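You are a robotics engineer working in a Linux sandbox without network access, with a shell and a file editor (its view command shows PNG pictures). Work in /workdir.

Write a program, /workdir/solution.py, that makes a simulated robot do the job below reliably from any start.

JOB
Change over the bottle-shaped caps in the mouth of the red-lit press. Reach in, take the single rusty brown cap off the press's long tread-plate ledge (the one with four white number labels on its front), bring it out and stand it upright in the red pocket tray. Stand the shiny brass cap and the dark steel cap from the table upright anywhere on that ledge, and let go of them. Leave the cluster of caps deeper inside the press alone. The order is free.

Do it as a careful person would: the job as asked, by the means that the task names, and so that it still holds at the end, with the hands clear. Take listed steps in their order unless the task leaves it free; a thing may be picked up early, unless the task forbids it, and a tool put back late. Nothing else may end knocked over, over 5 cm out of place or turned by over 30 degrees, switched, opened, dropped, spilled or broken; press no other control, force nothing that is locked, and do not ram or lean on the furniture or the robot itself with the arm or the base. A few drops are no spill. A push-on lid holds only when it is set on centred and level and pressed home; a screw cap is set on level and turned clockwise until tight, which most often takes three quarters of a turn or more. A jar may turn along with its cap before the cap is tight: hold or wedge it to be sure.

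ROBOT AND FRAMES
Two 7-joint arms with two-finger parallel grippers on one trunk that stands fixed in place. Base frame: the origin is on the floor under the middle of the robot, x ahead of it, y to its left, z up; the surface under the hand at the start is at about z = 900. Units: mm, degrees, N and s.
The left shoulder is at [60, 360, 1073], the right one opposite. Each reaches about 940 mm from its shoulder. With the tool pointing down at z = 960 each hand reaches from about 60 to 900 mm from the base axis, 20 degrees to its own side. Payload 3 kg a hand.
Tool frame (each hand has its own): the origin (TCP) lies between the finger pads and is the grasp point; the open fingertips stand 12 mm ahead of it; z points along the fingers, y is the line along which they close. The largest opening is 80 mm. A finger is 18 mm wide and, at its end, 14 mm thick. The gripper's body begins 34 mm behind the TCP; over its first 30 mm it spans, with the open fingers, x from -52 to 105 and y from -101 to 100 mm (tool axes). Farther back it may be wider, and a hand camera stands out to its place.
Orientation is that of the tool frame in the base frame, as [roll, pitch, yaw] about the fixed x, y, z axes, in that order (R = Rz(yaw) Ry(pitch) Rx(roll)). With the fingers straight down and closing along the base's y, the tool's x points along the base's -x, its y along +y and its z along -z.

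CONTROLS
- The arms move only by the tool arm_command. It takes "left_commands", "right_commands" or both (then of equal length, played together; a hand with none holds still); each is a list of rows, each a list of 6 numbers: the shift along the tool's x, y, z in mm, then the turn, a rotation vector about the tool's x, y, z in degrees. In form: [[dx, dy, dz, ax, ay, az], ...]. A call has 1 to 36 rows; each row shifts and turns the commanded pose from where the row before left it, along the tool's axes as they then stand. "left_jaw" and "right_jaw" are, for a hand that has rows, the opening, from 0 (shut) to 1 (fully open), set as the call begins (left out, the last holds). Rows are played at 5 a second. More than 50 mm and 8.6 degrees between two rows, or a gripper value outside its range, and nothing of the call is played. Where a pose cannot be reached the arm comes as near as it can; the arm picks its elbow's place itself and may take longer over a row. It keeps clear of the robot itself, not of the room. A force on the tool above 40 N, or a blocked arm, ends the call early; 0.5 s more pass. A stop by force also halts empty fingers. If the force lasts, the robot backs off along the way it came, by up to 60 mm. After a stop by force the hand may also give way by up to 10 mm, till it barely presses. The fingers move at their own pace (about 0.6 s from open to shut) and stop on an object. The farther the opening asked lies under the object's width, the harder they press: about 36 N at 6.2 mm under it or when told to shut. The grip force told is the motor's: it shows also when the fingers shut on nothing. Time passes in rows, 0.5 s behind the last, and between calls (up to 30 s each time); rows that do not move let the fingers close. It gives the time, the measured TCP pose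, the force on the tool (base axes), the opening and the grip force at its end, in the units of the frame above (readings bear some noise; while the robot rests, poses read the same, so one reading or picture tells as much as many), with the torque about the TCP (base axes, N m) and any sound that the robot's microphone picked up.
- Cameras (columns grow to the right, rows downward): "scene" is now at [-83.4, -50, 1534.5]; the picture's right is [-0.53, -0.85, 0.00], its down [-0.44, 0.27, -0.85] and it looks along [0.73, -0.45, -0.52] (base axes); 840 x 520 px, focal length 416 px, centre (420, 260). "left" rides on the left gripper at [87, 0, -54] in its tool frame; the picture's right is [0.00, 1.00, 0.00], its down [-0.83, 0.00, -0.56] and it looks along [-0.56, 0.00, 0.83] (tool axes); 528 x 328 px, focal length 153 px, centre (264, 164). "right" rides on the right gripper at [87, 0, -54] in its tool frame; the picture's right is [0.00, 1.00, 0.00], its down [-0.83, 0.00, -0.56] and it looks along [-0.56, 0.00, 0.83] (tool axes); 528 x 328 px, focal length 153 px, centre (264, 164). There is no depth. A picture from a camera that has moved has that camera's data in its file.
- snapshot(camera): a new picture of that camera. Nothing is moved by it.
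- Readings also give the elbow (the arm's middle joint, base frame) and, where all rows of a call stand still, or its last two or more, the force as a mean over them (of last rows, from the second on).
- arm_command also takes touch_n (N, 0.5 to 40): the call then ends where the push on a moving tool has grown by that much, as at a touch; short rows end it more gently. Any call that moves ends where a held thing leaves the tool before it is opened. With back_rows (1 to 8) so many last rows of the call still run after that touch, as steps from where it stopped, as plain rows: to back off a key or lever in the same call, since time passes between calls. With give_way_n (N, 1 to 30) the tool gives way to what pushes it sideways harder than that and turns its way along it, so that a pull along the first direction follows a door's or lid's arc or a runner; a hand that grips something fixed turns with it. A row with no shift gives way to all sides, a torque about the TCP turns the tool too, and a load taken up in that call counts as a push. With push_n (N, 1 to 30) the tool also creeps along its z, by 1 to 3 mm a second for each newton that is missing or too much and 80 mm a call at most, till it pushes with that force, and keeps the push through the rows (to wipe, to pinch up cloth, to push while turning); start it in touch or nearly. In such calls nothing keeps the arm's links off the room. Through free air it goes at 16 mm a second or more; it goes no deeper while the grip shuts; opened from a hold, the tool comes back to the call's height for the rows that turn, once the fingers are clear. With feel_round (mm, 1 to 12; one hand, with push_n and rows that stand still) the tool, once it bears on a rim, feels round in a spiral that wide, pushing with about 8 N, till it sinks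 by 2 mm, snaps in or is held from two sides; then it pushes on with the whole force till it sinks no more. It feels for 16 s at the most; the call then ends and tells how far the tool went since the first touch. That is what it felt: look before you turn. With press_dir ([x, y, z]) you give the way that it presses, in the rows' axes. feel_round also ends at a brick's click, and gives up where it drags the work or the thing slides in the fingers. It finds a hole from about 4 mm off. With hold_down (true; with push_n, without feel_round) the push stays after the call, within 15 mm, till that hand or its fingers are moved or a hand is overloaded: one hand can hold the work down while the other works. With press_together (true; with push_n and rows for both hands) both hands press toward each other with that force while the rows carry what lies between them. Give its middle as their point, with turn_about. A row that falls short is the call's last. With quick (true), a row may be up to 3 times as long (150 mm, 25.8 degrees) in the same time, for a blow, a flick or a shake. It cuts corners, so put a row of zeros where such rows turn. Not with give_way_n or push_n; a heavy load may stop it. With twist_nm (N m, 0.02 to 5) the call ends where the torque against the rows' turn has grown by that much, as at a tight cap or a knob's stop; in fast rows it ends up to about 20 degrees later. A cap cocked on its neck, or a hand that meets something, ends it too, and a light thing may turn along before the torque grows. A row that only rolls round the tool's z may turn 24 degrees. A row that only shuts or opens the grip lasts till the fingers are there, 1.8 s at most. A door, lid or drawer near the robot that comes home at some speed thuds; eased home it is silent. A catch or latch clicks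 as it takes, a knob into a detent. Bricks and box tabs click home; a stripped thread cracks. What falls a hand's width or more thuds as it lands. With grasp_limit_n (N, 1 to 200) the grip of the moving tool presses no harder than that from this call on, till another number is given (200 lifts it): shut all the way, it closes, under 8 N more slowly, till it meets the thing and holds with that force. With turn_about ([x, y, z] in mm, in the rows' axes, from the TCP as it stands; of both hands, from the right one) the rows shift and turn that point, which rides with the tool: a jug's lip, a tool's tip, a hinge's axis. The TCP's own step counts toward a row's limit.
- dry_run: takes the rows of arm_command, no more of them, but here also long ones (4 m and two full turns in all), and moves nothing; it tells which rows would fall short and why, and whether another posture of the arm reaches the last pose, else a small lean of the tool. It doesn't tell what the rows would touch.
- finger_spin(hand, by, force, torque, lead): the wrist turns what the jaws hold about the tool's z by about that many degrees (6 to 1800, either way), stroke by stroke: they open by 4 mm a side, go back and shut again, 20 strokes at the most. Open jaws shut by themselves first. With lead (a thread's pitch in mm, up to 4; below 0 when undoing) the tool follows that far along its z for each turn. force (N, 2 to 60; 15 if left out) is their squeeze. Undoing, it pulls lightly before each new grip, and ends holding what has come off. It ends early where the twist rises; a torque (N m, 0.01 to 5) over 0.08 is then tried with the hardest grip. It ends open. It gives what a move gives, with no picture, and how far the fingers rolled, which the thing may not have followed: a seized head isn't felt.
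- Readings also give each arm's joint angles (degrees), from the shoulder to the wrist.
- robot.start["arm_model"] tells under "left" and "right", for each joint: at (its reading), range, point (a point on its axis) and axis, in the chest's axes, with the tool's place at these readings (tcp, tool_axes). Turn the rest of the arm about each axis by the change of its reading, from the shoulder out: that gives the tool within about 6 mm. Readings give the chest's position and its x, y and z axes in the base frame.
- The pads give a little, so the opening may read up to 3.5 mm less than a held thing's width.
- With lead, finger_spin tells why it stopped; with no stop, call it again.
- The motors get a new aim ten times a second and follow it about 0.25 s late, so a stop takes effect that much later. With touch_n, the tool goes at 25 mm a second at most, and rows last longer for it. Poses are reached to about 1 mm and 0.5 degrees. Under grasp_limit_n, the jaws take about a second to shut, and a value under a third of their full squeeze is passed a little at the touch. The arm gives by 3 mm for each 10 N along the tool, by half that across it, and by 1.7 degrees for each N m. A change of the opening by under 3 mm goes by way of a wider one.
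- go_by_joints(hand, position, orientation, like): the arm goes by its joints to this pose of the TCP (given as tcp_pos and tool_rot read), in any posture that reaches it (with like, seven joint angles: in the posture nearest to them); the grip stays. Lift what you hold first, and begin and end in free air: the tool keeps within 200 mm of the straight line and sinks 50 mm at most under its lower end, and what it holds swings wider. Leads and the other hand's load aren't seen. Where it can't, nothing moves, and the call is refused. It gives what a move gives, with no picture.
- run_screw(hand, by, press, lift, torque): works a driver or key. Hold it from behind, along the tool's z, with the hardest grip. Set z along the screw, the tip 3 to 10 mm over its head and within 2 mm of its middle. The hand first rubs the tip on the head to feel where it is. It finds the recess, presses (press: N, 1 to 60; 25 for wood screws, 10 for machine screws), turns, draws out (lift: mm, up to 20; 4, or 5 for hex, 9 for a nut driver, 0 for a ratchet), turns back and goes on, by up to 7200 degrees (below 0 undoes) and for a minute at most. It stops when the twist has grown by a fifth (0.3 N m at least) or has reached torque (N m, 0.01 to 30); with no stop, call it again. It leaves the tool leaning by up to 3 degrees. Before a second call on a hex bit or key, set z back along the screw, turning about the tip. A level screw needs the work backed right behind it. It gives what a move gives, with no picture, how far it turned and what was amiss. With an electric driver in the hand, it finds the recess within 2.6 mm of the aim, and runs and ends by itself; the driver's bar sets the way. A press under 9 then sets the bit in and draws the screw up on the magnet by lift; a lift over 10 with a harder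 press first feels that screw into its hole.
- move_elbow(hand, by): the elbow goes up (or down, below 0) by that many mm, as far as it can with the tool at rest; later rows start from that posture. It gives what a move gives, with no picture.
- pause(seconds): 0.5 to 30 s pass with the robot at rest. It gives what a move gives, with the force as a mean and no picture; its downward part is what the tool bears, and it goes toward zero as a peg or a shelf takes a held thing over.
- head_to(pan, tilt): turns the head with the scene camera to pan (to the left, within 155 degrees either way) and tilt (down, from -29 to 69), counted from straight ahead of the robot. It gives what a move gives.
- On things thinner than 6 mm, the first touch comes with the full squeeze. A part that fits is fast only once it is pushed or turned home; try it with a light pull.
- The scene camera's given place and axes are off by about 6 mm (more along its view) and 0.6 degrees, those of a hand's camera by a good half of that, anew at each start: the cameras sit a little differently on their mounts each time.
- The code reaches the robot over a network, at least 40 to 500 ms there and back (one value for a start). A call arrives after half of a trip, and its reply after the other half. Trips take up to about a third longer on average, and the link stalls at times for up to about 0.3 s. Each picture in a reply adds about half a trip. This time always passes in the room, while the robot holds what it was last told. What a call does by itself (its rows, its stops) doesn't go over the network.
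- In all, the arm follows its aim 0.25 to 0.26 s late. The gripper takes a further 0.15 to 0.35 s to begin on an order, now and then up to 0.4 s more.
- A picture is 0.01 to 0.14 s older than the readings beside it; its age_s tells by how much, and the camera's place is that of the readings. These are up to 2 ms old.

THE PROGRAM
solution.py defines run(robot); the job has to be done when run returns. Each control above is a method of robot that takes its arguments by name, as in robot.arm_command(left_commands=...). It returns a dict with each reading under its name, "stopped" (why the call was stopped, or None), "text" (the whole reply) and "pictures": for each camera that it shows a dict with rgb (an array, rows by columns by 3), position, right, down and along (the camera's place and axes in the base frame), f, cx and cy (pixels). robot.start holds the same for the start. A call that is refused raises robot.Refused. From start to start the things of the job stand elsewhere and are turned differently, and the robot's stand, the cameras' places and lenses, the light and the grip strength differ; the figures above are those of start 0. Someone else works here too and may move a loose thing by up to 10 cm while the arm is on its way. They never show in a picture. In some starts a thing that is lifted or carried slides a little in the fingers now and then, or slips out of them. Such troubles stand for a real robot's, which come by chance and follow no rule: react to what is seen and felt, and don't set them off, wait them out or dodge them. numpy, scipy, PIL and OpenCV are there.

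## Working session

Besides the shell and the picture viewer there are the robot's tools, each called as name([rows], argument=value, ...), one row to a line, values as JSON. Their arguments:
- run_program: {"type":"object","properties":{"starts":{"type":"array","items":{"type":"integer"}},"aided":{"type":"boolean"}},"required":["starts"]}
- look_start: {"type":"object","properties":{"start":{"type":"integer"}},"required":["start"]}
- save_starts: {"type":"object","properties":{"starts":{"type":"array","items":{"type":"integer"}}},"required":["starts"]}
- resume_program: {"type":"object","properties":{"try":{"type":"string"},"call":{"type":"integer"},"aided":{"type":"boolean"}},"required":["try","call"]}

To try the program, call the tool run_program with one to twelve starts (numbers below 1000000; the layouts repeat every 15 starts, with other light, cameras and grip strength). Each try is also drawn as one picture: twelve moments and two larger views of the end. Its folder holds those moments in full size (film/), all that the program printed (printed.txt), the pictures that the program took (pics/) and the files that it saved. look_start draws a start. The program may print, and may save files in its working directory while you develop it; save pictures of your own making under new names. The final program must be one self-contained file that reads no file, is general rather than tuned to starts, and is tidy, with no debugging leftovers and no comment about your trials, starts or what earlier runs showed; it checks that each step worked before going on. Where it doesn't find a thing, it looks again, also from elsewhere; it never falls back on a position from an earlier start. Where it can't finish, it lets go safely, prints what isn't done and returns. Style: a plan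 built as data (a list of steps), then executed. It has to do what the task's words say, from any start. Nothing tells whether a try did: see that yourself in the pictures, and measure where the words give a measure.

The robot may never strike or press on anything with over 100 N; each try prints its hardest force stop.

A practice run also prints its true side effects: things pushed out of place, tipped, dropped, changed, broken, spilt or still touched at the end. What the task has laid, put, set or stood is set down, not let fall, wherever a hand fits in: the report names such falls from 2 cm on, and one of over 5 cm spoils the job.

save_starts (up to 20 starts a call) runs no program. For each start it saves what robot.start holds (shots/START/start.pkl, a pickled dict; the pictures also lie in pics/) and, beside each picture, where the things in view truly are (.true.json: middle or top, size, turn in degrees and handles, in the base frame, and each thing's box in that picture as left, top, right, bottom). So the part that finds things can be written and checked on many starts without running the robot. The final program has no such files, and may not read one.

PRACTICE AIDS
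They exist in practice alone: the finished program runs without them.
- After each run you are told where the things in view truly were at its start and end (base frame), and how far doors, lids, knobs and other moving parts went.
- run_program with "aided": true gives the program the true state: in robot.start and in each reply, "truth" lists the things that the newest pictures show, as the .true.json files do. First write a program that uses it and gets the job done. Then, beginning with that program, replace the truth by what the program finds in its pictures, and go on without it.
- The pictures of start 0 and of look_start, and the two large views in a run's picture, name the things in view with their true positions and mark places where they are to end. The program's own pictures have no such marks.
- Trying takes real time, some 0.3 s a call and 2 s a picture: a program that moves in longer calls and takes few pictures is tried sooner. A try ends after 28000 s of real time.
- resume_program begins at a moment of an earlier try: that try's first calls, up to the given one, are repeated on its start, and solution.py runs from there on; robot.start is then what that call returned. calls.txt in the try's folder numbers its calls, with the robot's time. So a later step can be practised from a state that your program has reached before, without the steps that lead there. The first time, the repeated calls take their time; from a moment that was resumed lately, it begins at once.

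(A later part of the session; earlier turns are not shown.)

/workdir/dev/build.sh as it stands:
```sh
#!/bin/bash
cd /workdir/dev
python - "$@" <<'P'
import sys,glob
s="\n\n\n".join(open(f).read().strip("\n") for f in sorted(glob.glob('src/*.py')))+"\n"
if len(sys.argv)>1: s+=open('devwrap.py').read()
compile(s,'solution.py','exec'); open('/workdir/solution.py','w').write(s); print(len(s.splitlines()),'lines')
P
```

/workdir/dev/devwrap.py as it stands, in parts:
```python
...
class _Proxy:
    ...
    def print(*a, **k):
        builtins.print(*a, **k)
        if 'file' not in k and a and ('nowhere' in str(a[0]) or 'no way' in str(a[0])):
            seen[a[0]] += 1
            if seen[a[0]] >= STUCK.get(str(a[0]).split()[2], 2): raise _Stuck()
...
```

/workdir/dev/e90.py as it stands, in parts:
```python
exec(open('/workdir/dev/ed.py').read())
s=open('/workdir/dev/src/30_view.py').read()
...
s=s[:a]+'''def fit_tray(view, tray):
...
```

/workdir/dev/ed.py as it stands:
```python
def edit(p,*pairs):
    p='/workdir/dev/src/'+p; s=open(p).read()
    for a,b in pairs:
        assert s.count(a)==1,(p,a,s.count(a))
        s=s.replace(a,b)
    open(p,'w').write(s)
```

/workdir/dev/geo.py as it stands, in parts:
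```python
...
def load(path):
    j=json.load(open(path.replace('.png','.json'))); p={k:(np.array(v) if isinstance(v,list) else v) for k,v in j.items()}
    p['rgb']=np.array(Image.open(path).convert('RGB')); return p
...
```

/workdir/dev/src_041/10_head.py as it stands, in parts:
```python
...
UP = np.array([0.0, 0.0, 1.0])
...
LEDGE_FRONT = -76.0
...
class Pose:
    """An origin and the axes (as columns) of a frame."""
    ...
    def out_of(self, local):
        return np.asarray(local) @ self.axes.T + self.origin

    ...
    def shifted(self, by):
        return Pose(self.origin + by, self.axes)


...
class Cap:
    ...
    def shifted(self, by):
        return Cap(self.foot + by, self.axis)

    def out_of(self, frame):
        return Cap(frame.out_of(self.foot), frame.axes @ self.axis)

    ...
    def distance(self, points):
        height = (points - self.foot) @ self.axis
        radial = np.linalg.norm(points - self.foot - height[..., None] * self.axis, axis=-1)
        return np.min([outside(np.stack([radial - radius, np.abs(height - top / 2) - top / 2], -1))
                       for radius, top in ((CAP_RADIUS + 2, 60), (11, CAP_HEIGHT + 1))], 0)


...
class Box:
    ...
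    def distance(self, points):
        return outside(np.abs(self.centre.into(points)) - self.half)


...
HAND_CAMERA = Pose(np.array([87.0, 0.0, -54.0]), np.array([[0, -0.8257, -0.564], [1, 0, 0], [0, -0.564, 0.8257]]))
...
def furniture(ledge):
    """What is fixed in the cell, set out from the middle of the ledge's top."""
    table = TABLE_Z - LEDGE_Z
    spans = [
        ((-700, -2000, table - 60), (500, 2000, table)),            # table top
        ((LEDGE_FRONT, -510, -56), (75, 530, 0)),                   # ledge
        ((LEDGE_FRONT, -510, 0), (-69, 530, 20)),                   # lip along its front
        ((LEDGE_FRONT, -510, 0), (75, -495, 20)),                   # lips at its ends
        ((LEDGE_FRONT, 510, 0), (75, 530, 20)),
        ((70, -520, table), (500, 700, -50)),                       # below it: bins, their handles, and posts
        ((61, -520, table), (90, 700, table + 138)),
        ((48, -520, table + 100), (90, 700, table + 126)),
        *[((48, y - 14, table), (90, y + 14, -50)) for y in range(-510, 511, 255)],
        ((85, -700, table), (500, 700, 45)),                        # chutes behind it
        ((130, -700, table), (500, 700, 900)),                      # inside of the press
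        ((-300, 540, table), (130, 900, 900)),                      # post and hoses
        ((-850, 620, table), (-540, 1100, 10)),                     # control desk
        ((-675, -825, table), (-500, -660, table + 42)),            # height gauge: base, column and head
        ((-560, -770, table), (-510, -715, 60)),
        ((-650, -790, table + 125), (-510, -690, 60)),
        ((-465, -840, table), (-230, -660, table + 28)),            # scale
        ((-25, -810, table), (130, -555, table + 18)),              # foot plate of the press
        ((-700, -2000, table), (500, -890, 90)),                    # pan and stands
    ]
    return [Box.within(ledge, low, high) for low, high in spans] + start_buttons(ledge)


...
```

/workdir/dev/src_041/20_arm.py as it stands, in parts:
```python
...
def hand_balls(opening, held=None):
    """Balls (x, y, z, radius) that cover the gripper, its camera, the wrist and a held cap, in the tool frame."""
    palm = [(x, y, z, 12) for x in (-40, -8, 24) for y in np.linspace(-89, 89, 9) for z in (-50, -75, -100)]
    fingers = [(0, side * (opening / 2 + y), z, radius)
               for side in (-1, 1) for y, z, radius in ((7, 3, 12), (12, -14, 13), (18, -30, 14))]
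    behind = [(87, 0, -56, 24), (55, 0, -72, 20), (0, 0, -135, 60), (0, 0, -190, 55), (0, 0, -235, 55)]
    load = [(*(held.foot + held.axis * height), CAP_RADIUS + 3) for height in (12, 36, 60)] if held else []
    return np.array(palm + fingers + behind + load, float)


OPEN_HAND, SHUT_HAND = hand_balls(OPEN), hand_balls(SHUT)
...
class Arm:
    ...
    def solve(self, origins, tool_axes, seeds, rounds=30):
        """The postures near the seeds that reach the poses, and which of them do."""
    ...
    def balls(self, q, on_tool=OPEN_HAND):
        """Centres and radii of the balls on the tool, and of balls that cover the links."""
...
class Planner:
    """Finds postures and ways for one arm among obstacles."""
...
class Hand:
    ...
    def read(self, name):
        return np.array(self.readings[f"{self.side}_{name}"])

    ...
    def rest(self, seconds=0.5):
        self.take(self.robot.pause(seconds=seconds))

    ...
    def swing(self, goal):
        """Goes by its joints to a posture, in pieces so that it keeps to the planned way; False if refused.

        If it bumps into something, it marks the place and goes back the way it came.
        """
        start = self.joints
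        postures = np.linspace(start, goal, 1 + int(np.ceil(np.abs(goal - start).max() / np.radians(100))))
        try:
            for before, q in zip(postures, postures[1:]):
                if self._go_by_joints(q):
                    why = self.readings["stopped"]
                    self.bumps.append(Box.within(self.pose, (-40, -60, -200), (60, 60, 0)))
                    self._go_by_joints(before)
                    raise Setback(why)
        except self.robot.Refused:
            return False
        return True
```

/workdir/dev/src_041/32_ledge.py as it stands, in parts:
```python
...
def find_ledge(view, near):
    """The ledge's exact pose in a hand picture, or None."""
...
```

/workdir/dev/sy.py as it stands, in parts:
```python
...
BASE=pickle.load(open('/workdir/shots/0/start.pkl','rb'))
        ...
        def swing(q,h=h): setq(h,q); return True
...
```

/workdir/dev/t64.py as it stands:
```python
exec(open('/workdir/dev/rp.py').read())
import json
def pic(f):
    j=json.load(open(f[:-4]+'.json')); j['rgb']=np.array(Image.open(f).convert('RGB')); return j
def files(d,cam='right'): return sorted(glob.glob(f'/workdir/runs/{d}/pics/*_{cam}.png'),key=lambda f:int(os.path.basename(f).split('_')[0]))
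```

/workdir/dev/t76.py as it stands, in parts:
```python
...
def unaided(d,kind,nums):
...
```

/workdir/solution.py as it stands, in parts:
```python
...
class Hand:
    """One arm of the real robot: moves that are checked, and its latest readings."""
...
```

View /tmp/a.png

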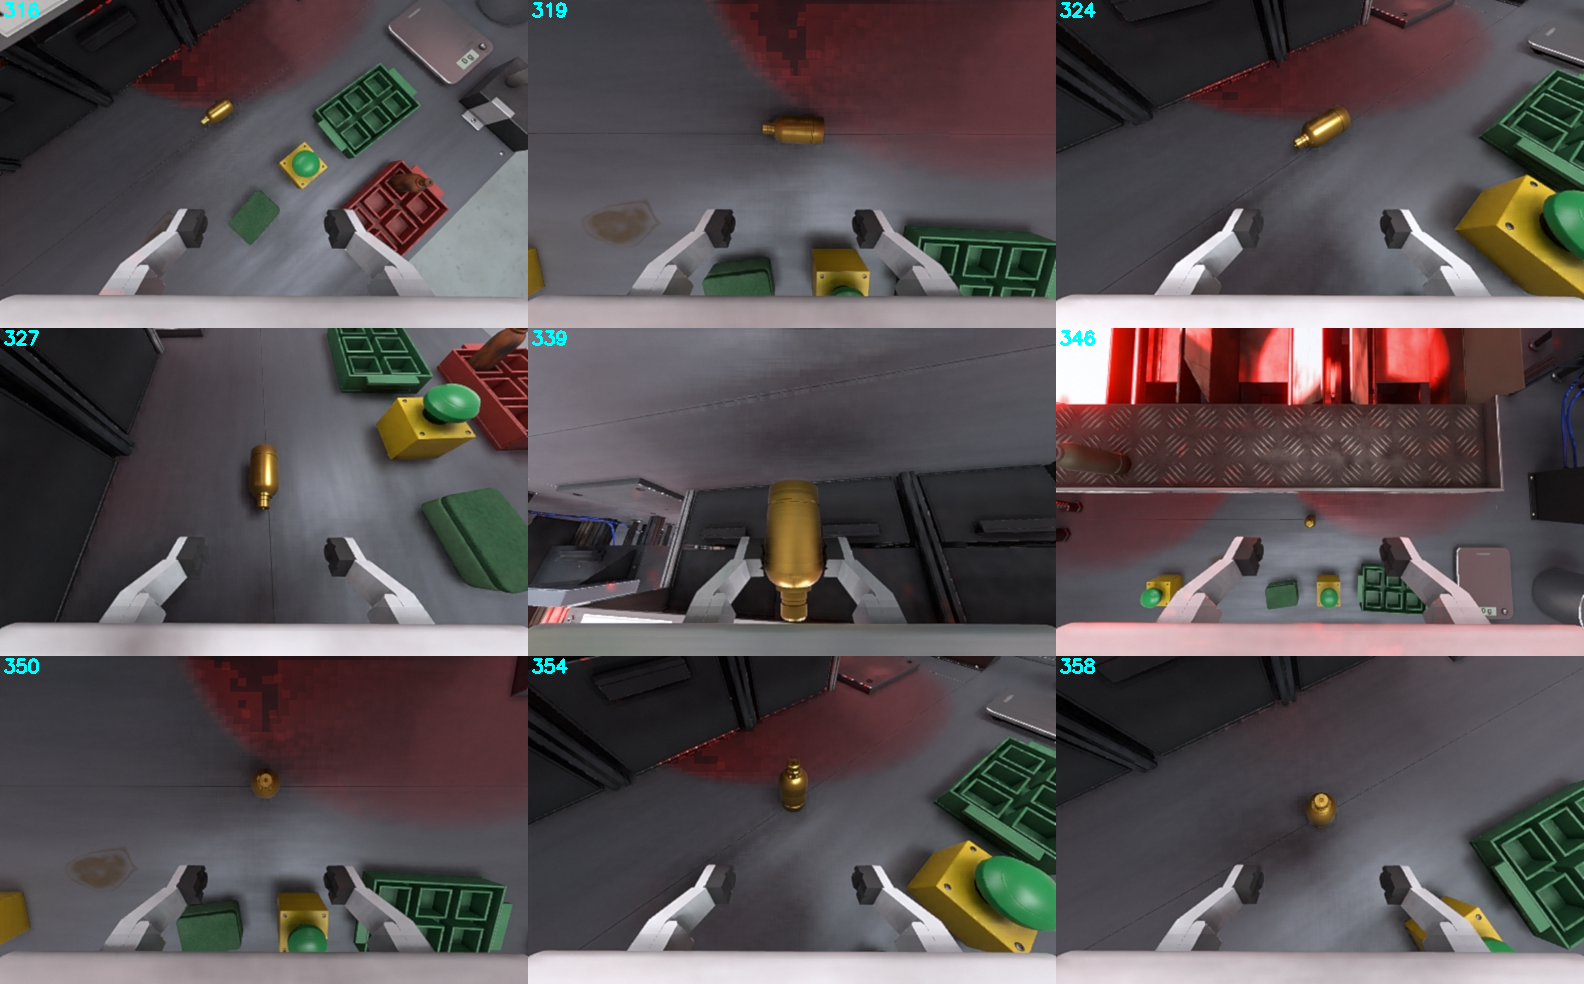

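```bash
cd /workdir/dev; cat > t88.py <<'P'
exec(open('/workdir/dev/t76.py').read().split("if __name__=='__main__' and")[0])
import json
job,V=unaided('041_start472','brass',range(0,40)); cell=job.cell
for n in sorted(V)[1:]:
    l=find_ledge(V[n],cell.ledge)
    if l is not None: print(n,l.origin.round(1),round(l.yaw,2)); break
j=json.load(open('/workdir/runs/041_start472/pics/327_right.json')); A=np.array([j['right'],j['down'],j['along']]).T
axes=A@HAND_CAMERA.axes.T; hover=Pose(np.array(j['position'])-axes@HAND_CAMERA.origin,axes); print(hover.origin.round(),axes.round(2))
F=furniture(cell.ledge)
for up in (0,15,30,40):
    p=hover.shifted(up*UP); c=p.out_of(OPEN_HAND[:,:3]); d=F[1].distance(c)-OPEN_HAND[:,3]; k=d.argmin(); print(up,d[k].round(1),OPEN_HAND[k],c[k].round())
arm=job.hand.arm; p=hover.shifted(30*UP)
q,ok=arm.solve(np.tile(p.origin,(30,1)),np.tile(p.axes,(30,1,1)),Planner.SEEDS,60); q=q[ok]
c,r=arm.balls(q); d=np.array([f.distance(c)-r for f in F]); 
for qq,dd in list(zip(q,d.transpose(1,0,2)))[:12]:
    i,k=np.unravel_index(dd.argmin(),dd.shape); print(np.degrees(qq).round(),i,k,dd.min().round(1))
P
python t88.py; python - <<'P'
from PIL import Image
import glob
print(sorted(glob.glob('/workdir/runs/041_start472/film/*')))
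P
```

```text
26 [ 852.9 -149.7 1166. ] 0.28
[ 705. -246.  990.] [[-0.02 -1.   -0.03]
 [-0.56  0.04 -0.83]
 [ 0.83 -0.   -0.56]]
0 11.6 [   0.    0. -235.   55.] [ 712.  -52. 1121.]
15 11.6 [   0.    0. -235.   55.] [ 712.  -52. 1136.]
30 2.4 [  24.  -89. -100.   12.] [ 797. -180. 1096.]
40 -7.6 [  24.  -89. -100.   12.] [ 797. -180. 1106.]
[ 20.  37.   5.  80. -51.  96. -52.] 1 56 2.4
[  3.  40.  30.  79. -63. 104. -48.] 1 56 2.4
[-11.  50.  54.  78. -78. 115. -45.] 1 56 2.4
[ -20.   76.   89.   78. -113.  138.  -47.] 1 56 2.4
[ 16.  37.  12.  80. -54.  98. -51.] 1 56 2.4
[  1.  41.  34.  79. -65. 105. -48.] 1 56 2.4
[ 30.  37.  -9.  81. -44.  92. -55.] 1 56 2.4
[ 51.  42. -38.  82. -28.  85. -63.] 1 56 2.4
[ 52.  42. -39.  82. -27.  84. -64.] 1 56 2.4
[-112.  -60.  112.   83.   -1.   80.  -79.] 1 56 2.4
[ 30.  37.  -8.  81. -45.  92. -55.] 1 56 2.4
[ 44.  39. -27.  82. -34.  87. -60.] 1 56 2.4
['/workdir/runs/041_start472/film/00_0s.png', '/workdir/runs/041_start472/film/01_29s.png', '/workdir/runs/041_start472/film/02_69s.png', '/workdir/runs/041_start472/film/03_94s.png', '/workdir/runs/041_start472/film/04_142s.png', '/workdir/runs/041_start472/film/05_180s.png', '/workdir/runs/041_start472/film/06_254s.png', '/workdir/runs/041_start472/film/07_318s.png', '/workdir/runs/041_start472/film/08_447s.png', '/workdir/runs/041_start472/film/09_555s.png', '/workdir/runs/041_start472/film/10_727s.png', '/workdir/runs/041_start472/film/11_765s.png']
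```

```bash
cd /workdir/dev; nproc; cat t68.py; head -20 t54.py; cat ed.py
```

```text
2
# recoverability of lying caps: python t68.py zone seed0 count
exec(open('/workdir/dev/sy.py').read())
zone=sys.argv[1]; res=[]
def case(seed):
    rng=np.random.default_rng(seed); lay=int(rng.integers(15)); job=synth(lay)
    obs=job.cell.obstacles('steel')
    for _ in range(1000):
        if zone=='bins': x,y,az=rng.uniform(-10,43),rng.uniform(-480,60),rng.choice([-90,90])+rng.normal()*25
        if zone=='under': x,y,az=rng.uniform(-130,40),rng.uniform(-520,150),rng.uniform(0,360)
        if zone=='button': x,y,az=rng.uniform(-450,-290),rng.uniform(-340,-170),rng.uniform(0,360)
        if zone=='table': x,y,az=rng.uniform(-640,-130),rng.uniform(-650,350),rng.uniform(0,360)
        cap=lying(job,x,y,az); d=room(obs[1:],cap.foot+np.outer([18,34,50],cap.axis))
        if d.min()>17.5 and room(obs[1:],cap.foot+np.outer([0,78],cap.axis)).min()>6: break
    return lay,job,cap,(round(x),round(y),round((az+180)%360-180))
def attempt(job,cap):
    job.cell.caps['steel']=cap
    if tryit(lambda:job._choose_hand(cap) or 1)[0] is None: return 'NOHAND'
    r,t=tryit(lambda:job._go(job._close_views(cap,85)))
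    if not r: return 'NOVIEW1'
    sight=unit(r[0].out_of(HAND_CAMERA.origin)-cap.middle)
    O=[(route,p) for route,p in job._close_views(cap,50) if 0.5<unit(route[0].out_of(HAND_CAMERA.origin)-cap.middle)@sight<0.85]
    tag='' if tryit(lambda:job._go(O))[0] else 'NOVIEW2 '
    r,t=tryit(lambda:job._go_to_grasp(cap))
    if r: return tag+'grasp'
    job.cell.clutter.make_way(cap)
    r,t=tryit(lambda:job._go(nudge_routes(cap,job.cell.obstacles('steel')+brinks(job.cell.ledge),job.hand.home),SHUT))
    if not r: return tag+'NONE'
    push=r[2].origin-r[1].origin; along=abs(unit(push)@cap.axis)>0.7
    return tag+('rake' if r[1].origin[2]>cap.middle[2]+CAP_RADIUS+RAKE_HOVER else 'push')+('-axial' if along else '')+' tilt%.0f'%np.degrees(np.arccos(-r[1].axes[2,2]))
def one(seed):
    t=time.process_time(); lay,job,cap,where=case(seed); out=attempt(job,cap); return seed,lay,where,out,round(time.process_time()-t)
if __name__=='__main__':
    import multiprocessing as mp, collections
    with mp.Pool(2) as p: res=p.map(one,range(int(sys.argv[2]),int(sys.argv[2])+int(sys.argv[3])),1)
    print(collections.Counter(r[3] for r in res),'cpu mean',np.mean([r[4] for r in res]),'max',max(r[4] for r in res))
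    for r in res:
        if 'NO' in r[3] or 'rake-axial' in r[3]: print(r)
exec(open('/workdir/dev/rp.py').read())
def port(d,upto):
    old,fr=replay(d,upto,own=True)
    start,calls=loadcalls(d)
    job=Job(Fake(start,calls,0))
    if old.hand.side=='right': job.hand,job.idle=job.hands[1],job.hands[0]
    job.main=job.hand
    for h,o in zip(job.hands,old.hands): h.readings=o.readings; h.lens=o.lens
    job.cell=Cell(Pose(old.cell.tray.origin,old.cell.tray.axes),Pose(old.cell.ledge.origin,old.cell.ledge.axes))
    job.cell.clutter.taken,job.cell.clutter.nearest,job.cell.clutter.grid=old.cell.clutter.taken,old.cell.clutter.nearest,old.cell.clutter.grid
    job.cell.caps={k:Cap(c.foot,c.axis) for k,c in old.cell.caps.items()}; job.kind=old.kind
    job.held=old.held and Cap(old.held.foot,old.held.axis)
    return job
def plan(job,offers,opening=OPEN,verbose=False):
    pl=job._planner(hand_balls(opening),job.kind); tr=job._planner(hand_balls(OPEN,job.held),job.kind if job.held else None,job.cell.spaces())
    if verbose: print(len(offers),'offers',sum(min(hand_gap(pl.obstacles,p,pl.on_tool) for p in o[0])>=3 for o in offers),'roomy')
    for n,(route,q) in enumerate(islice(pl.choices(offers,job.hand.joints),24)):
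        if tr.way(job.hand.joints,q,15): return route
        if verbose: print('no way',n)
if __name__=='__main__' and sys.argv[0]=='t54.py':
def edit(p,*pairs):
    p='/workdir/dev/src/'+p; s=open(p).read()
    for a,b in pairs:
        assert s.count(a)==1,(p,a,s.count(a))
        s=s.replace(a,b)
    open(p,'w').write(s)
```

```bash
cd /workdir/dev; head -8 rp.py; ./build.sh; (time timeout 270 python t68.py under 0 24) 2>&1 | grep -v -E "^$|user|sys"
python - <<'P'
exec(open('/workdir/dev/ed.py').read())
edit('20_arm.py',("""                    why = self.readings["stopped"]
                    self.bumps.append(""","""                    why = self.readings["stopped"]
                    self.rest()     # a cap that slips out stops the move too; the fingers then close and tell so
                    self.bumps.append("""))
edit('10_head.py',("""        ((LEDGE_FRONT, -510, -56), (75, 530, 0)),                   # ledge""","""        ((LEDGE_FRONT, -510, -63), (75, 530, 0)),                   # ledge, with some room below it"""))
P
./build.sh; (time timeout 270 python t68.py under 0 24) 2>&1 | grep -v -E "^$|user|sys"; grep -n "furniture(" src/*.py
```

```text
exec(open('/workdir/dev/off.py').read())
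class Stop(BaseException): pass
class Fake:
    class Refused(Exception): pass
    def __init__(s,start,calls,upto): s.start,s.calls,s.upto,s.n=start,calls,upto,0
    def __getattr__(s,name):
        def call(**kw):
            if s.n>=s.upto or s.n>=len(s.calls): raise Stop()
1891 lines
Counter({'grasp': 19, 'rake tilt66': 4, 'rake tilt54': 1}) cpu mean 3.875 max 9
real	0m47.072s
1892 lines
Counter({'grasp': 19, 'rake tilt66': 5}) cpu mean 4.666666666666667 max 20
real	0m56.794s
src/10_head.py:179:def furniture(ledge):
src/40_job.py:23:        return furniture(self.ledge) + [tray, self.clutter] + self.caps_but(but)
```

```bash
cd /workdir/dev; head -5 off.py; echo new; timeout 250 python t68.py bins 0 24; cp solution_041.py ../solution.py; echo old; timeout 250 python t68.py bins 0 24; ./build.sh; cat > t89.py <<'P'
exec(open('/workdir/dev/sy.py').read())
class R:
    class Refused(Exception): pass
    def __init__(s,after): s.start=BASE; s.after=after; s.n=0
    def go_by_joints(s,**k): s.n+=1; return {**BASE,'right_grip_width':32.7 if s.n==1 else s.after,'stopped':'stopped' if s.n==1 else None}
    def pause(s,**k): return {**BASE,'right_grip_width':s.after,'stopped':None}
for after in (29.5,36.8):
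    h=Hand(R(after),'right'); h.gripping=True
    try: h.swing(h.joints+0.3)
    except Setback as e: print(after,type(e).__name__,e,'bumps',len(h.bumps))
P
python t89.py; awk 'length>120' ../solution.py | wc -l; diff solution_041.py ../solution.py
```

```text
import sys,pickle,glob,numpy as np,time,os
sys.path.insert(0,'/workdir/dev')
from mont import mont
from PIL import Image
for f in sorted(glob.glob('/workdir/dev/src/*.py')): exec(compile(open(f).read(),f,'exec'))
new
Counter({'grasp': 9, 'rake tilt66': 9, 'rake tilt54': 3, 'NONE': 1, 'rake-axial tilt60': 1, 'rake tilt60': 1}) cpu mean 7.041666666666667 max 17
(13, 13, (35, -42, 92), 'NONE', 6)
(21, 4, (22, -97, 132), 'rake-axial tilt60', 14)
old
Counter({'grasp': 9, 'rake tilt66': 9, 'rake tilt54': 3, 'NONE': 1, 'rake-axial tilt60': 1, 'rake tilt60': 1}) cpu mean 7.083333333333333 max 18
(13, 13, (35, -42, 92), 'NONE', 6)
(21, 4, (22, -97, 132), 'rake-axial tilt60', 14)
1892 lines
29.5 Slip the fingers are empty bumps 0
36.8 Setback stopped bumps 1
0
184c184
<         ((LEDGE_FRONT, -510, -56), (75, 530, 0)),                   # ledge
---
>         ((LEDGE_FRONT, -510, -63), (75, 530, 0)),                   # ledge, with some room below it
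514a515
>                     self.rest()     # a cap that slips out stops the move too; the fingers then close and tell so
```

```bash
cd /workdir/dev; cp -r src src_044; cp src_041/10_head.py src/10_head.py; timeout 250 python t68.py bins 0 24; cp src_044/10_head.py src/10_head.py; diff -r src src_044 && ./build.sh && cp ../solution.py solution_044.py; diff solution_041.py ../solution.py | grep -c '^[<>]'
```

```text
Counter({'rake tilt54': 10, 'grasp': 9, 'rake tilt66': 3, 'rake tilt60': 1, 'NONE': 1}) cpu mean 6.166666666666667 max 15
(13, 13, (35, -42, 92), 'NONE', 12)
1892 lines
3
```

```bash
cd /workdir/dev; cp src_041/10_head.py src/10_head.py; python - <<'P'
exec(open('/workdir/dev/ed.py').read())
edit('20_arm.py',("""    palm = [(x, y, z, 12) for x in (-40, -8, 24) for y in np.linspace(-89, 89, 9) for z in (-50, -75, -100)]
""","""    palm = [(x, y, z, radius) for x in (-40, -8, 24) for y in np.linspace(-89, 89, 9)
            for z, radius in ((-50, 12), (-75, 12), (-100, 19))]
"""))
P
grep -n "OPEN_HAND\|SHUT_HAND\|radius > 20" src/*.py; timeout 250 python t68.py bins 0 24; timeout 200 python t68.py under 0 24; timeout 200 python t68.py button 0 24
```

```text
src/20_arm.py:14:OPEN_HAND, SHUT_HAND = hand_balls(OPEN), hand_balls(SHUT)
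src/20_arm.py:17:def hand_gap(obstacles, pose, balls=OPEN_HAND):
src/20_arm.py:69:    def balls(self, q, on_tool=OPEN_HAND):
src/20_arm.py:82:        parts = [(centre, radius) for centre, radius in zip(centres[0], radii) if radius > 20]
src/38_routes.py:34:    foremost = (ledge.into(lifted.out_of(OPEN_HAND[:, :3]))[:, 0] + OPEN_HAND[:, 3]).max()
src/38_routes.py:74:    room_below = ((OPEN_HAND[:, :3] - held.foot) @ held.axis - OPEN_HAND[:, 3]).min()
src/38_routes.py:179:            if all(hand_gap([cap], start.shifted(back * unit(hover.origin - start.origin)), SHUT_HAND) > -3
Counter({'rake tilt54': 10, 'grasp': 9, 'rake tilt66': 3, 'rake tilt60': 1, 'NONE': 1}) cpu mean 7.083333333333333 max 18
(13, 13, (35, -42, 92), 'NONE', 12)
Counter({'grasp': 19, 'rake tilt66': 4, 'rake tilt54': 1}) cpu mean 4.625 max 18
Counter({'grasp': 14, 'push-axial tilt35': 5, 'rake-axial tilt50': 2, 'rake tilt45': 1, 'rake-axial tilt0': 1, 'rake tilt35': 1}) cpu mean 4.833333333333333 max 9
(1, 7, (-431, -234, -80), 'rake-axial tilt0', 7)
(12, 9, (-302, -190, 23), 'rake-axial tilt50', 7)
(23, 0, (-363, -195, -22), 'rake-axial tilt50', 8)
```

```bash
cd /workdir/dev; ./build.sh; rm -rf src_044; cp -r src src_044; cp ../solution.py solution_044.py; awk 'length>120' ../solution.py | wc -l; diff solution_041.py ../solution.py
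```

```text
1893 lines
0
232c232,233
<     palm = [(x, y, z, 12) for x in (-40, -8, 24) for y in np.linspace(-89, 89, 9) for z in (-50, -75, -100)]
---
>     palm = [(x, y, z, radius) for x in (-40, -8, 24) for y in np.linspace(-89, 89, 9)
>             for z, radius in ((-50, 12), (-75, 12), (-100, 19))]
514a516
>                     self.rest()     # a cap that slips out stops the move too; the fingers then close and tell so
```

run_program(starts=[484,485,486,487,488,489,490,491,492,493,494,495])

```text
start 484: the program ran to its end; ended at 496 s after 221 calls; force stops 0; side effects: none; picture: runs/044_start484/film.png
truly, at the start (base frame, mm): rusty cap middle [895.0, -418.0, 1205.0], turned -116.0 degrees; pocket tray middle [287.0, -430.0, 915.0], turned -90.0 degrees; brass master cap middle [283.0, -273.0, 939.0], turned -45.0 degrees; tread plate ledge top [855.0, -100.0, 1166.0], turned -90.0 degrees; stock steel cap middle [320.0, -11.0, 939.0], turned -152.0 degrees; left start button middle [485.0, 155.0, 962.0], slid to -0.0 (shut 0.0, open 4.0)
truly, at the end (base frame, mm): rusty cap middle [321.0, -494.0, 945.0], turned -115.0 degrees; pocket tray middle [287.0, -431.0, 915.0], turned -90.0 degrees; brass master cap middle [827.0, -253.0, 1205.0], turned 49.0 degrees; tread plate ledge top [855.0, -100.0, 1166.0], turned -90.0 degrees; stock steel cap middle [823.0, -50.0, 1205.0], turned -72.0 degrees; right start button middle [485.0, -355.0, 962.0], slid to -0.0 (shut 0.0, open 4.0); scouring sponge middle [467.0, -210.0, 916.0]; pocket tray middle [476.0, -566.0, 915.0], turned -93.0 degrees
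truly, parts that move: left start button slides from 0 (shut) to 4 (open) mm: -0 at the start, -0 to -0 on the way, -0 at the end; right start button slides from 0 (shut) to 4 (open) mm: -0 at the start, -0 to -0 on the way, -0 at the end; parts scale tare button slides from 0 (shut) to 2 (open) mm: -0 at the start, -0 to -0 on the way, -0 at the end; right pin carriage slides from 0 (shut) to 485 (open) mm: 215 at the start, 215 to 215 on the way, 215 at the end; right press ram slides from 0 (shut) to 92 (open) mm: 0.1 at the start, 0.1 to 0.1 on the way, 0.1 at the end; left pin carriage slides from 0 (shut) to 485 (open) mm: 0 at the start, 0 to 0 on the way, 0 at the end
stand the rusty cap in the tray: the fingers are empty
stand the steel cap on the ledge: the fingers are empty
stand the brass cap on the ledge: the fingers are empty
All three caps stand in their places.

start 485: the program ran to its end; ended at 234 s after 124 calls; force stops 0; side effects: none; picture: runs/044_start485/film.png
truly, at the start (base frame, mm): rusty cap middle [829.0, -411.0, 1205.0], turned 97.0 degrees; pocket tray middle [363.0, -430.0, 915.0], turned -90.0 degrees; brass master cap middle [365.0, -223.0, 939.0], turned 78.0 degrees; tread plate ledge top [855.0, -100.0, 1166.0], turned -90.0 degrees; stock steel cap middle [388.0, -112.0, 939.0], turned 34.0 degrees; right start button middle [485.0, -355.0, 962.0], slid to -0.0 (shut 0.0, open 4.0)
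truly, at the end (base frame, mm): rusty cap middle [330.0, -493.0, 945.0], turned -33.0 degrees; pocket tray middle [363.0, -430.0, 915.0], turned -90.0 degrees; brass master cap middle [827.0, -202.0, 1205.0], turned 175.0 degrees; tread plate ledge top [855.0, -100.0, 1166.0], turned -90.0 degrees; stock steel cap middle [825.0, -351.0, 1205.0], turned 72.0 degrees; right start button middle [485.0, -355.0, 962.0], slid to -0.0 (shut 0.0, open 4.0); scouring sponge middle [543.0, -210.0, 916.0]; pocket tray middle [561.0, -560.0, 915.0], turned -93.0 degrees
truly, parts that move: right start button slides from 0 (shut) to 4 (open) mm: -0 at the start, -0 to -0 on the way, -0 at the end; gauge plunger slides from 0 (shut) to 32 (open) mm: -0 at the start, -0 to -0 on the way, -0 at the end; parts scale tare button slides from 0 (shut) to 2 (open) mm: -0 at the start, -0 to -0 on the way, -0 at the end; right pin carriage slides from 0 (shut) to 485 (open) mm: 215 at the start, 215 to 215 on the way, 215 at the end; left start button slides from 0 (shut) to 4 (open) mm: -0 at the start, -0 to -0 on the way, -0 at the end
stand the steel cap on the ledge: stopped in row 7 (right hand): the held thing left the tool; the commanded pose is now the measured one
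stand the steel cap on the ledge: the fingers are empty
All three caps stand in their places.

start 486: the program ran to its end; ended at 210 s after 107 calls; force stops 0; side effects: none; picture: runs/044_start486/film.png
truly, at the start (base frame, mm): rusty cap middle [905.0, 313.0, 1205.0], turned -112.0 degrees; pocket tray middle [316.0, 320.0, 915.0], turned -90.0 degrees; brass master cap middle [298.0, 488.0, 939.0], turned 33.0 degrees; tread plate ledge top [905.0, 650.0, 1166.0], turned -90.0 degrees; stock steel cap middle [339.0, 584.0, 939.0], turned -177.0 degrees; gauge plunger middle [295.0, -90.0, 1152.0], slid to -0.0 (shut 0.0, open 32.0)
truly, at the end (base frame, mm): rusty cap middle [347.0, 258.0, 945.0], turned 58.0 degrees; pocket tray middle [316.0, 320.0, 915.0], turned -90.0 degrees; brass master cap middle [874.0, 526.0, 1205.0], turned 153.0 degrees; tread plate ledge top [905.0, 650.0, 1166.0], turned -90.0 degrees; stock steel cap middle [875.0, 376.0, 1205.0], turned -117.0 degrees; right start button middle [535.0, 395.0, 962.0], slid to -0.0 (shut 0.0, open 4.0); scouring sponge middle [496.0, 540.0, 916.0]; pocket tray middle [514.0, 190.0, 915.0], turned -93.0 degrees
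truly, parts that move: gauge plunger slides from 0 (shut) to 32 (open) mm: -0 at the start, -0 to -0 on the way, -0 at the end; right start button slides from 0 (shut) to 4 (open) mm: -0 at the start, -0 to -0 on the way, -0 at the end; parts scale tare button slides from 0 (shut) to 2 (open) mm: -0 at the start, -0 to -0 on the way, -0 at the end; right pin carriage slides from 0 (shut) to 485 (open) mm: 215 at the start, 215 to 215 on the way, 215 at the end; right press ram slides from 0 (shut) to 92 (open) mm: 0.1 at the start, 0.1 to 0.1 on the way, 0.1 at the end; left start button slides from 0 (shut) to 4 (open) mm: -0 at the start, -0 to -0 on the way, -0 at the end
All three caps stand in their places.

start 487: the program ran to its end; ended at 206 s after 108 calls; force stops 0; side effects: none; picture: runs/044_start487/film.png
truly, at the start (base frame, mm): rusty cap middle [872.0, -483.0, 1205.0], turned -59.0 degrees; pocket tray middle [289.0, -480.0, 915.0], turned -90.0 degrees; brass master cap middle [290.0, -297.0, 939.0], turned 167.0 degrees; tread plate ledge top [855.0, -150.0, 1166.0], turned -90.0 degrees; stock steel cap middle [321.0, 18.0, 939.0], turned 143.0 degrees; left start button middle [485.0, 105.0, 962.0], slid to -0.0 (shut 0.0, open 4.0)
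truly, at the end (base frame, mm): rusty cap middle [322.0, -541.0, 945.0], turned 166.0 degrees; pocket tray middle [289.0, -480.0, 915.0], turned -90.0 degrees; brass master cap middle [818.0, -176.0, 1205.0], turned -93.0 degrees; tread plate ledge top [855.0, -150.0, 1166.0], turned -90.0 degrees; stock steel cap middle [823.0, -325.0, 1205.0], turned 153.0 degrees; right start button middle [485.0, -405.0, 962.0], slid to -0.0 (shut 0.0, open 4.0); scouring sponge middle [469.0, -260.0, 916.0]; pocket tray middle [487.0, -610.0, 915.0], turned -93.0 degrees
truly, parts that move: left start button slides from 0 (shut) to 4 (open) mm: -0 at the start, -0 to -0 on the way, -0 at the end; right start button slides from 0 (shut) to 4 (open) mm: -0 at the start, -0 to -0 on the way, -0 at the end; gauge plunger slides from 0 (shut) to 32 (open) mm: -0 at the start, -0 to -0 on the way, -0 at the end; parts scale tare button slides from 0 (shut) to 2 (open) mm: -0 at the start, -0 to -0 on the way, -0 at the end; right pin carriage slides from 0 (shut) to 485 (open) mm: 215 at the start, 215 to 215 on the way, 215 at the end; right press ram slides from 0 (shut) to 92 (open) mm: 0.1 at the start, 0.1 to 0.1 on the way, 0.1 at the end
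All three caps stand in their places.

start 488: the program ran to its end; ended at 204 s after 108 calls; force stops 0; side effects: none; picture: runs/044_start488/film.png
truly, at the start (base frame, mm): rusty cap middle [917.0, -368.0, 1205.0], turned -128.0 degrees; pocket tray middle [296.0, -380.0, 915.0], turned -90.0 degrees; brass master cap middle [292.0, -161.0, 939.0], turned -10.0 degrees; tread plate ledge top [905.0, -50.0, 1166.0], turned -90.0 degrees; stock steel cap middle [329.0, 158.0, 939.0], turned -79.0 degrees; right start button middle [535.0, -305.0, 962.0], slid to -0.0 (shut 0.0, open 4.0)
truly, at the end (base frame, mm): rusty cap middle [326.0, -444.0, 945.0], turned 48.0 degrees; pocket tray middle [296.0, -380.0, 915.0], turned -90.0 degrees; brass master cap middle [875.0, -148.0, 1205.0], turned 44.0 degrees; tread plate ledge top [905.0, -50.0, 1166.0], turned -90.0 degrees; stock steel cap middle [875.0, -299.0, 1205.0], turned -74.0 degrees; right start button middle [535.0, -305.0, 962.0], slid to -0.0 (shut 0.0, open 4.0); pocket tray middle [494.0, -510.0, 915.0], turned -93.0 degrees; scouring sponge middle [476.0, -160.0, 916.0]
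truly, parts that move: right start button slides from 0 (shut) to 4 (open) mm: -0 at the start, -0 to -0 on the way, -0 at the end; right pin carriage slides from 0 (shut) to 485 (open) mm: 215 at the start, 215 to 215 on the way, 215 at the end; parts scale tare button slides from 0 (shut) to 2 (open) mm: -0 at the start, -0 to -0 on the way, -0 at the end; left start button slides from 0 (shut) to 4 (open) mm: -0 at the start, -0 to -0 on the way, -0 at the end
All three caps stand in their places.

start 489: the program ran to its end; ended at 489 s after 252 calls; force stops 0; side effects: none; picture: runs/044_start489/film.png
truly, at the start (base frame, mm): rusty cap middle [868.0, -413.0, 1205.0], turned 14.0 degrees; pocket tray middle [338.0, -424.0, 915.0], turned 65.0 degrees; brass master cap middle [342.0, -233.0, 939.0], turned -124.0 degrees; tread plate ledge top [855.0, -100.0, 1166.0], turned -90.0 degrees; stock steel cap middle [360.0, -116.0, 939.0], turned -139.0 degrees; left start button middle [485.0, 155.0, 962.0], slid to -0.0 (shut 0.0, open 4.0)
truly, at the end (base frame, mm): rusty cap middle [340.0, -495.0, 945.0], turned -115.0 degrees; pocket tray middle [338.0, -424.0, 915.0], turned 65.0 degrees; brass master cap middle [825.0, 23.0, 1205.0], turned -159.0 degrees; tread plate ledge top [855.0, -100.0, 1166.0], turned -90.0 degrees; stock steel cap middle [835.0, -325.0, 1205.0], turned -113.0 degrees; right start button middle [485.0, -355.0, 962.0], slid to -0.0 (shut 0.0, open 4.0); scouring sponge middle [531.0, -210.0, 916.0]; pocket tray middle [549.0, -560.0, 915.0], turned -93.0 degrees
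truly, parts that move: left start button slides from 0 (shut) to 4 (open) mm: -0 at the start, -0 to -0 on the way, -0 at the end; right start button slides from 0 (shut) to 4 (open) mm: -0 at the start, -0 to -0 on the way, -0 at the end; gauge plunger slides from 0 (shut) to 32 (open) mm: -0 at the start, -0 to -0 on the way, -0 at the end; parts scale tare button slides from 0 (shut) to 2 (open) mm: -0 at the start, -0 to -0 on the way, -0 at the end; right pin carriage slides from 0 (shut) to 485 (open) mm: 215 at the start, 215 to 215 on the way, 215 at the end; right press ram slides from 0 (shut) to 92 (open) mm: 0.1 at the start, 0.1 to 0.1 on the way, 0.1 at the end; left pin carriage slides from 0 (shut) to 485 (open) mm: 0 at the start, 0 to 0 on the way, 0 at the end
stand the steel cap on the ledge: the fingers are empty
stand the brass cap on the ledge: the fingers are empty
stand the brass cap on the ledge: the fingers are empty
stand the brass cap on the ledge: the fingers are empty
All three caps stand in their places.

start 490: the program ran to its end; ended at 215 s after 100 calls; force stops 0; side effects: none; picture: runs/044_start490/film.png
truly, at the start (base frame, mm): rusty cap middle [835.0, -330.0, 1205.0], turned -90.0 degrees; pocket tray middle [279.0, -330.0, 915.0], turned -90.0 degrees; brass master cap middle [267.0, -120.0, 939.0], turned -131.0 degrees; tread plate ledge top [855.0, 0.0, 1166.0], turned -90.0 degrees; stock steel cap middle [311.0, 36.0, 939.0], turned 28.0 degrees
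truly, at the end (base frame, mm): rusty cap middle [311.0, -393.0, 945.0], turned 105.0 degrees; pocket tray middle [279.0, -330.0, 915.0], turned -90.0 degrees; brass master cap middle [825.0, -98.0, 1205.0], turned -61.0 degrees; tread plate ledge top [855.0, 0.0, 1166.0], turned -90.0 degrees; stock steel cap middle [826.0, -247.0, 1205.0], turned 28.0 degrees; right start button middle [485.0, -255.0, 962.0], slid to -0.0 (shut 0.0, open 4.0); pocket tray middle [477.0, -460.0, 915.0], turned -93.0 degrees; scouring sponge middle [459.0, -110.0, 916.0]
truly, parts that move: gauge plunger slides from 0 (shut) to 32 (open) mm: -0 at the start, -0 to -0 on the way, -0 at the end; right start button slides from 0 (shut) to 4 (open) mm: -0 at the start, -0 to -0 on the way, -0 at the end; parts scale tare button slides from 0 (shut) to 2 (open) mm: -0 at the start, -0 to -0 on the way, -0 at the end; right pin carriage slides from 0 (shut) to 485 (open) mm: 215 at the start, 215 to 215 on the way, 215 at the end; left start button slides from 0 (shut) to 4 (open) mm: -0 at the start, -0 to -0 on the way, -0 at the end
All three caps stand in their places.

start 491: the program ran to its end; ended at 191 s after 101 calls; force stops 0; side effects: none; picture: runs/044_start491/film.png
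truly, at the start (base frame, mm): rusty cap middle [912.0, -269.0, 1205.0], turned 47.0 degrees; pocket tray middle [282.0, -280.0, 915.0], turned -90.0 degrees; brass master cap middle [278.0, -72.0, 939.0], turned -82.0 degrees; tread plate ledge top [905.0, 50.0, 1166.0], turned -90.0 degrees; stock steel cap middle [302.0, 102.0, 939.0], turned 37.0 degrees
truly, at the end (base frame, mm): rusty cap middle [314.0, -342.0, 945.0], turned -128.0 degrees; pocket tray middle [282.0, -280.0, 915.0], turned -90.0 degrees; brass master cap middle [877.0, -50.0, 1205.0], turned -16.0 degrees; tread plate ledge top [905.0, 50.0, 1166.0], turned -90.0 degrees; stock steel cap middle [876.0, -199.0, 1205.0], turned 36.0 degrees; right start button middle [535.0, -205.0, 962.0], slid to -0.0 (shut 0.0, open 4.0); pocket tray middle [480.0, -410.0, 915.0], turned -93.0 degrees; gauge plunger middle [295.0, -690.0, 1152.0], slid to -0.0 (shut 0.0, open 32.0); scouring sponge middle [462.0, -60.0, 916.0]
truly, parts that move: gauge plunger slides from 0 (shut) to 32 (open) mm: -0 at the start, -0 to -0 on the way, -0 at the end; right start button slides from 0 (shut) to 4 (open) mm: -0 at the start, -0 to -0 on the way, -0 at the end; right pin carriage slides from 0 (shut) to 485 (open) mm: 215 at the start, 215 to 215 on the way, 215 at the end; right press ram slides from 0 (shut) to 92 (open) mm: 0.1 at the start, 0.1 to 0.1 on the way, 0.1 at the end; left start button slides from 0 (shut) to 4 (open) mm: -0 at the start, -0 to -0 on the way, -0 at the end
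All three caps stand in their places.

start 492: the program ran to its end; ended at 256 s after 127 calls; force stops 0; side effects: none; picture: runs/044_start492/film.png
truly, at the start (base frame, mm): rusty cap middle [879.0, -421.0, 1205.0], turned -102.0 degrees; pocket tray middle [377.0, -430.0, 915.0], turned -90.0 degrees; brass master cap middle [347.0, -255.0, 939.0], turned -112.0 degrees; tread plate ledge top [855.0, -100.0, 1166.0], turned -90.0 degrees; stock steel cap middle [406.0, -75.0, 939.0], turned 64.0 degrees
truly, at the end (base frame, mm): rusty cap middle [348.0, -494.0, 945.0], turned 100.0 degrees; pocket tray middle [377.0, -430.0, 915.0], turned -90.0 degrees; brass master cap middle [826.0, -347.0, 1205.0], turned -12.0 degrees; tread plate ledge top [855.0, -100.0, 1166.0], turned -90.0 degrees; stock steel cap middle [823.0, -47.0, 1205.0], turned -18.0 degrees; right start button middle [485.0, -355.0, 962.0], slid to -0.0 (shut 0.0, open 4.0); scouring sponge middle [557.0, -210.0, 916.0]; pocket tray middle [575.0, -560.0, 915.0], turned -93.0 degrees
truly, parts that move: right start button slides from 0 (shut) to 4 (open) mm: -0 at the start, -0 to -0 on the way, -0 at the end; parts scale tare button slides from 0 (shut) to 2 (open) mm: -0 at the start, -0 to -0 on the way, -0 at the end; right pin carriage slides from 0 (shut) to 485 (open) mm: 215 at the start, 215 to 215 on the way, 215 at the end; right press ram slides from 0 (shut) to 92 (open) mm: 0.1 at the start, 0.1 to 0.1 on the way, 0.1 at the end; left start button slides from 0 (shut) to 4 (open) mm: -0 at the start, -0 to -0 on the way, -0 at the end; left pin carriage slides from 0 (shut) to 485 (open) mm: 0 at the start, 0 to 0 on the way, 0 at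 the end
stand the steel cap on the ledge: the fingers are empty
All three caps stand in their places.

start 493: the program ran to its end; ended at 1572 s after 792 calls; force stops 0; side effects: none; picture: runs/044_start493/film.png
truly, at the start (base frame, mm): rusty cap middle [867.0, -273.0, 1205.0], turned -105.0 degrees; pocket tray middle [325.0, -280.0, 915.0], turned -90.0 degrees; brass master cap middle [289.0, -107.0, 939.0], turned 159.0 degrees; tread plate ledge top [905.0, 50.0, 1166.0], turned -90.0 degrees; stock steel cap middle [335.0, 203.0, 939.0], turned -154.0 degrees; right start button middle [535.0, -205.0, 962.0], slid to -0.0 (shut 0.0, open 4.0); left start button middle [535.0, 305.0, 962.0], slid to -0.0 (shut 0.0, open 4.0)
truly, at the end (base frame, mm): rusty cap middle [358.0, -343.0, 945.0], turned 87.0 degrees; pocket tray middle [325.0, -280.0, 915.0], turned -90.0 degrees; brass master cap middle [875.0, -49.0, 1205.0], turned 162.0 degrees; tread plate ledge top [905.0, 50.0, 1166.0], turned -90.0 degrees; stock steel cap middle [876.0, -201.0, 1205.0], turned -177.0 degrees; right start button middle [535.0, -205.0, 962.0], slid to -0.0 (shut 0.0, open 4.0); pocket tray middle [523.0, -410.0, 915.0], turned -93.0 degrees; gauge plunger middle [295.0, -690.0, 1152.0], slid to -0.0 (shut 0.0, open 32.0); scouring sponge middle [505.0, -60.0, 916.0]
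truly, parts that move: right start button slides from 0 (shut) to 4 (open) mm: -0 at the start, -0 to -0 on the way, -0 at the end; left start button slides from 0 (shut) to 4 (open) mm: -0 at the start, -0 to -0 on the way, -0 at the end; gauge plunger slides from 0 (shut) to 32 (open) mm: -0 at the start, -0 to -0 on the way, -0 at the end; parts scale tare button slides from 0 (shut) to 2 (open) mm: -0 at the start, -0 to -0 on the way, -0 at the end; right pin carriage slides from 0 (shut) to 485 (open) mm: 215 at the start, 215 to 215 on the way, 215 at the end
stand the steel cap on the ledge: the fingers are empty
stand the steel cap on the ledge: stopped in row 7 (right hand): the held thing left the tool; the commanded pose is now the measured one
stand the steel cap on the ledge: the fingers are empty
stand the brass cap on the ledge: the fingers are empty
stand the brass cap on the ledge: the fingers are empty
stand the brass cap on the ledge: stopped in row 3 (right hand): the arm was blocked (forearm on something outside); the commanded pose is now the measured one
stand the brass cap on the ledge: stopped in row 3 (right hand): the arm was blocked (forearm on something outside); the commanded pose is now the measured one
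stand the brass cap on the ledge: stopped in row 3 (right hand): the arm was blocked (forearm on something outside); the commanded pose is now the measured one
stand the brass cap on the ledge: stopped in row 3 (right hand): the arm was blocked; the commanded pose is now the measured one
stand the brass cap on the ledge: stopped in row 2 (right hand): the arm was blocked (forearm on something outside); the commanded pose is now the measured one
All three caps stand in their places.

start 494: the program ran to its end; ended at 508 s after 248 calls; force stops 0; side effects: none; picture: runs/044_start494/film.png
truly, at the start (base frame, mm): rusty cap middle [875.0, -361.0, 1205.0], turned 91.0 degrees; pocket tray middle [369.0, -380.0, 915.0], turned -90.0 degrees; brass master cap middle [368.0, -216.0, 939.0], turned -4.0 degrees; tread plate ledge top [855.0, -50.0, 1166.0], turned -90.0 degrees; stock steel cap middle [385.0, -87.0, 939.0], turned 51.0 degrees; right start button middle [485.0, -305.0, 962.0], slid to -0.0 (shut 0.0, open 4.0)
truly, at the end (base frame, mm): rusty cap middle [401.0, -443.0, 945.0], turned 163.0 degrees; pocket tray middle [369.0, -380.0, 915.0], turned -90.0 degrees; brass master cap middle [822.0, -151.0, 1205.0], turned 67.0 degrees; tread plate ledge top [855.0, -50.0, 1166.0], turned -90.0 degrees; stock steel cap middle [824.0, -300.0, 1205.0], turned 81.0 degrees; right start button middle [485.0, -305.0, 962.0], slid to -0.0 (shut 0.0, open 4.0); pocket tray middle [567.0, -510.0, 915.0], turned -93.0 degrees; scouring sponge middle [549.0, -160.0, 916.0]
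truly, parts that move: right start button slides from 0 (shut) to 4 (open) mm: -0 at the start, -0 to -0 on the way, -0 at the end; gauge plunger slides from 0 (shut) to 32 (open) mm: -0 at the start, -0 to -0 on the way, -0 at the end; parts scale tare button slides from 0 (shut) to 2 (open) mm: -0 at the start, -0 to -0 on the way, -0 at the end; right pin carriage slides from 0 (shut) to 485 (open) mm: 215 at the start, 215 to 215 on the way, 215 at the end; right press ram slides from 0 (shut) to 92 (open) mm: 0.1 at the start, 0.1 to 0.1 on the way, 0.1 at the end; left start button slides from 0 (shut) to 4 (open) mm: -0 at the start, -0 to -0 on the way, -0 at the end
stand the rusty cap in the tray: the fingers are empty
stand the rusty cap in the tray: the fingers are empty
stand the rusty cap in the tray: the fingers are empty
stand the rusty cap in the tray: the fingers are empty
All three caps stand in their places.

start 495: the program ran to its end; ended at 194 s after 100 calls; force stops 0; side effects: none; picture: runs/044_start495/film.png
truly, at the start (base frame, mm): rusty cap middle [953.0, -471.0, 1205.0], turned -89.0 degrees; pocket tray middle [415.0, -480.0, 915.0], turned -90.0 degrees; brass master cap middle [376.0, -324.0, 939.0], turned 42.0 degrees; tread plate ledge top [905.0, -150.0, 1166.0], turned -90.0 degrees; stock steel cap middle [418.0, -185.0, 939.0], turned 136.0 degrees; left start button middle [535.0, 105.0, 962.0], slid to -0.0 (shut 0.0, open 4.0); gauge plunger middle [295.0, -890.0, 1152.0], slid to -0.0 (shut 0.0, open 32.0); right start button middle [535.0, -405.0, 962.0], slid to -0.0 (shut 0.0, open 4.0)
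truly, at the end (base frame, mm): rusty cap middle [384.0, -543.0, 945.0], turned 131.0 degrees; pocket tray middle [415.0, -480.0, 915.0], turned -90.0 degrees; brass master cap middle [874.0, -199.0, 1205.0], turned 143.0 degrees; tread plate ledge top [905.0, -150.0, 1166.0], turned -90.0 degrees; stock steel cap middle [875.0, -348.0, 1205.0], turned -164.0 degrees; right start button middle [535.0, -405.0, 962.0], slid to -0.0 (shut 0.0, open 4.0); scouring sponge middle [595.0, -260.0, 916.0]; pocket tray middle [613.0, -610.0, 915.0], turned -93.0 degrees
truly, parts that move: left start button slides from 0 (shut) to 4 (open) mm: -0 at the start, -0 to -0 on the way, -0 at the end; gauge plunger slides from 0 (shut) to 32 (open) mm: -0 at the start, -0 to -0 on the way, -0 at the end; right start button slides from 0 (shut) to 4 (open) mm: -0 at the start, -0 to -0 on the way, -0 at the end; parts scale tare button slides from 0 (shut) to 2 (open) mm: -0 at the start, -0 to -0 on the way, -0 at the end; right pin carriage slides from 0 (shut) to 485 (open) mm: 215 at the start, 215 to 215 on the way, 215 at the end; right press ram slides from 0 (shut) to 92 (open) mm: 0.1 at the start, 0.1 to 0.1 on the way, 0.1 at the end
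All three caps stand in their places.
```

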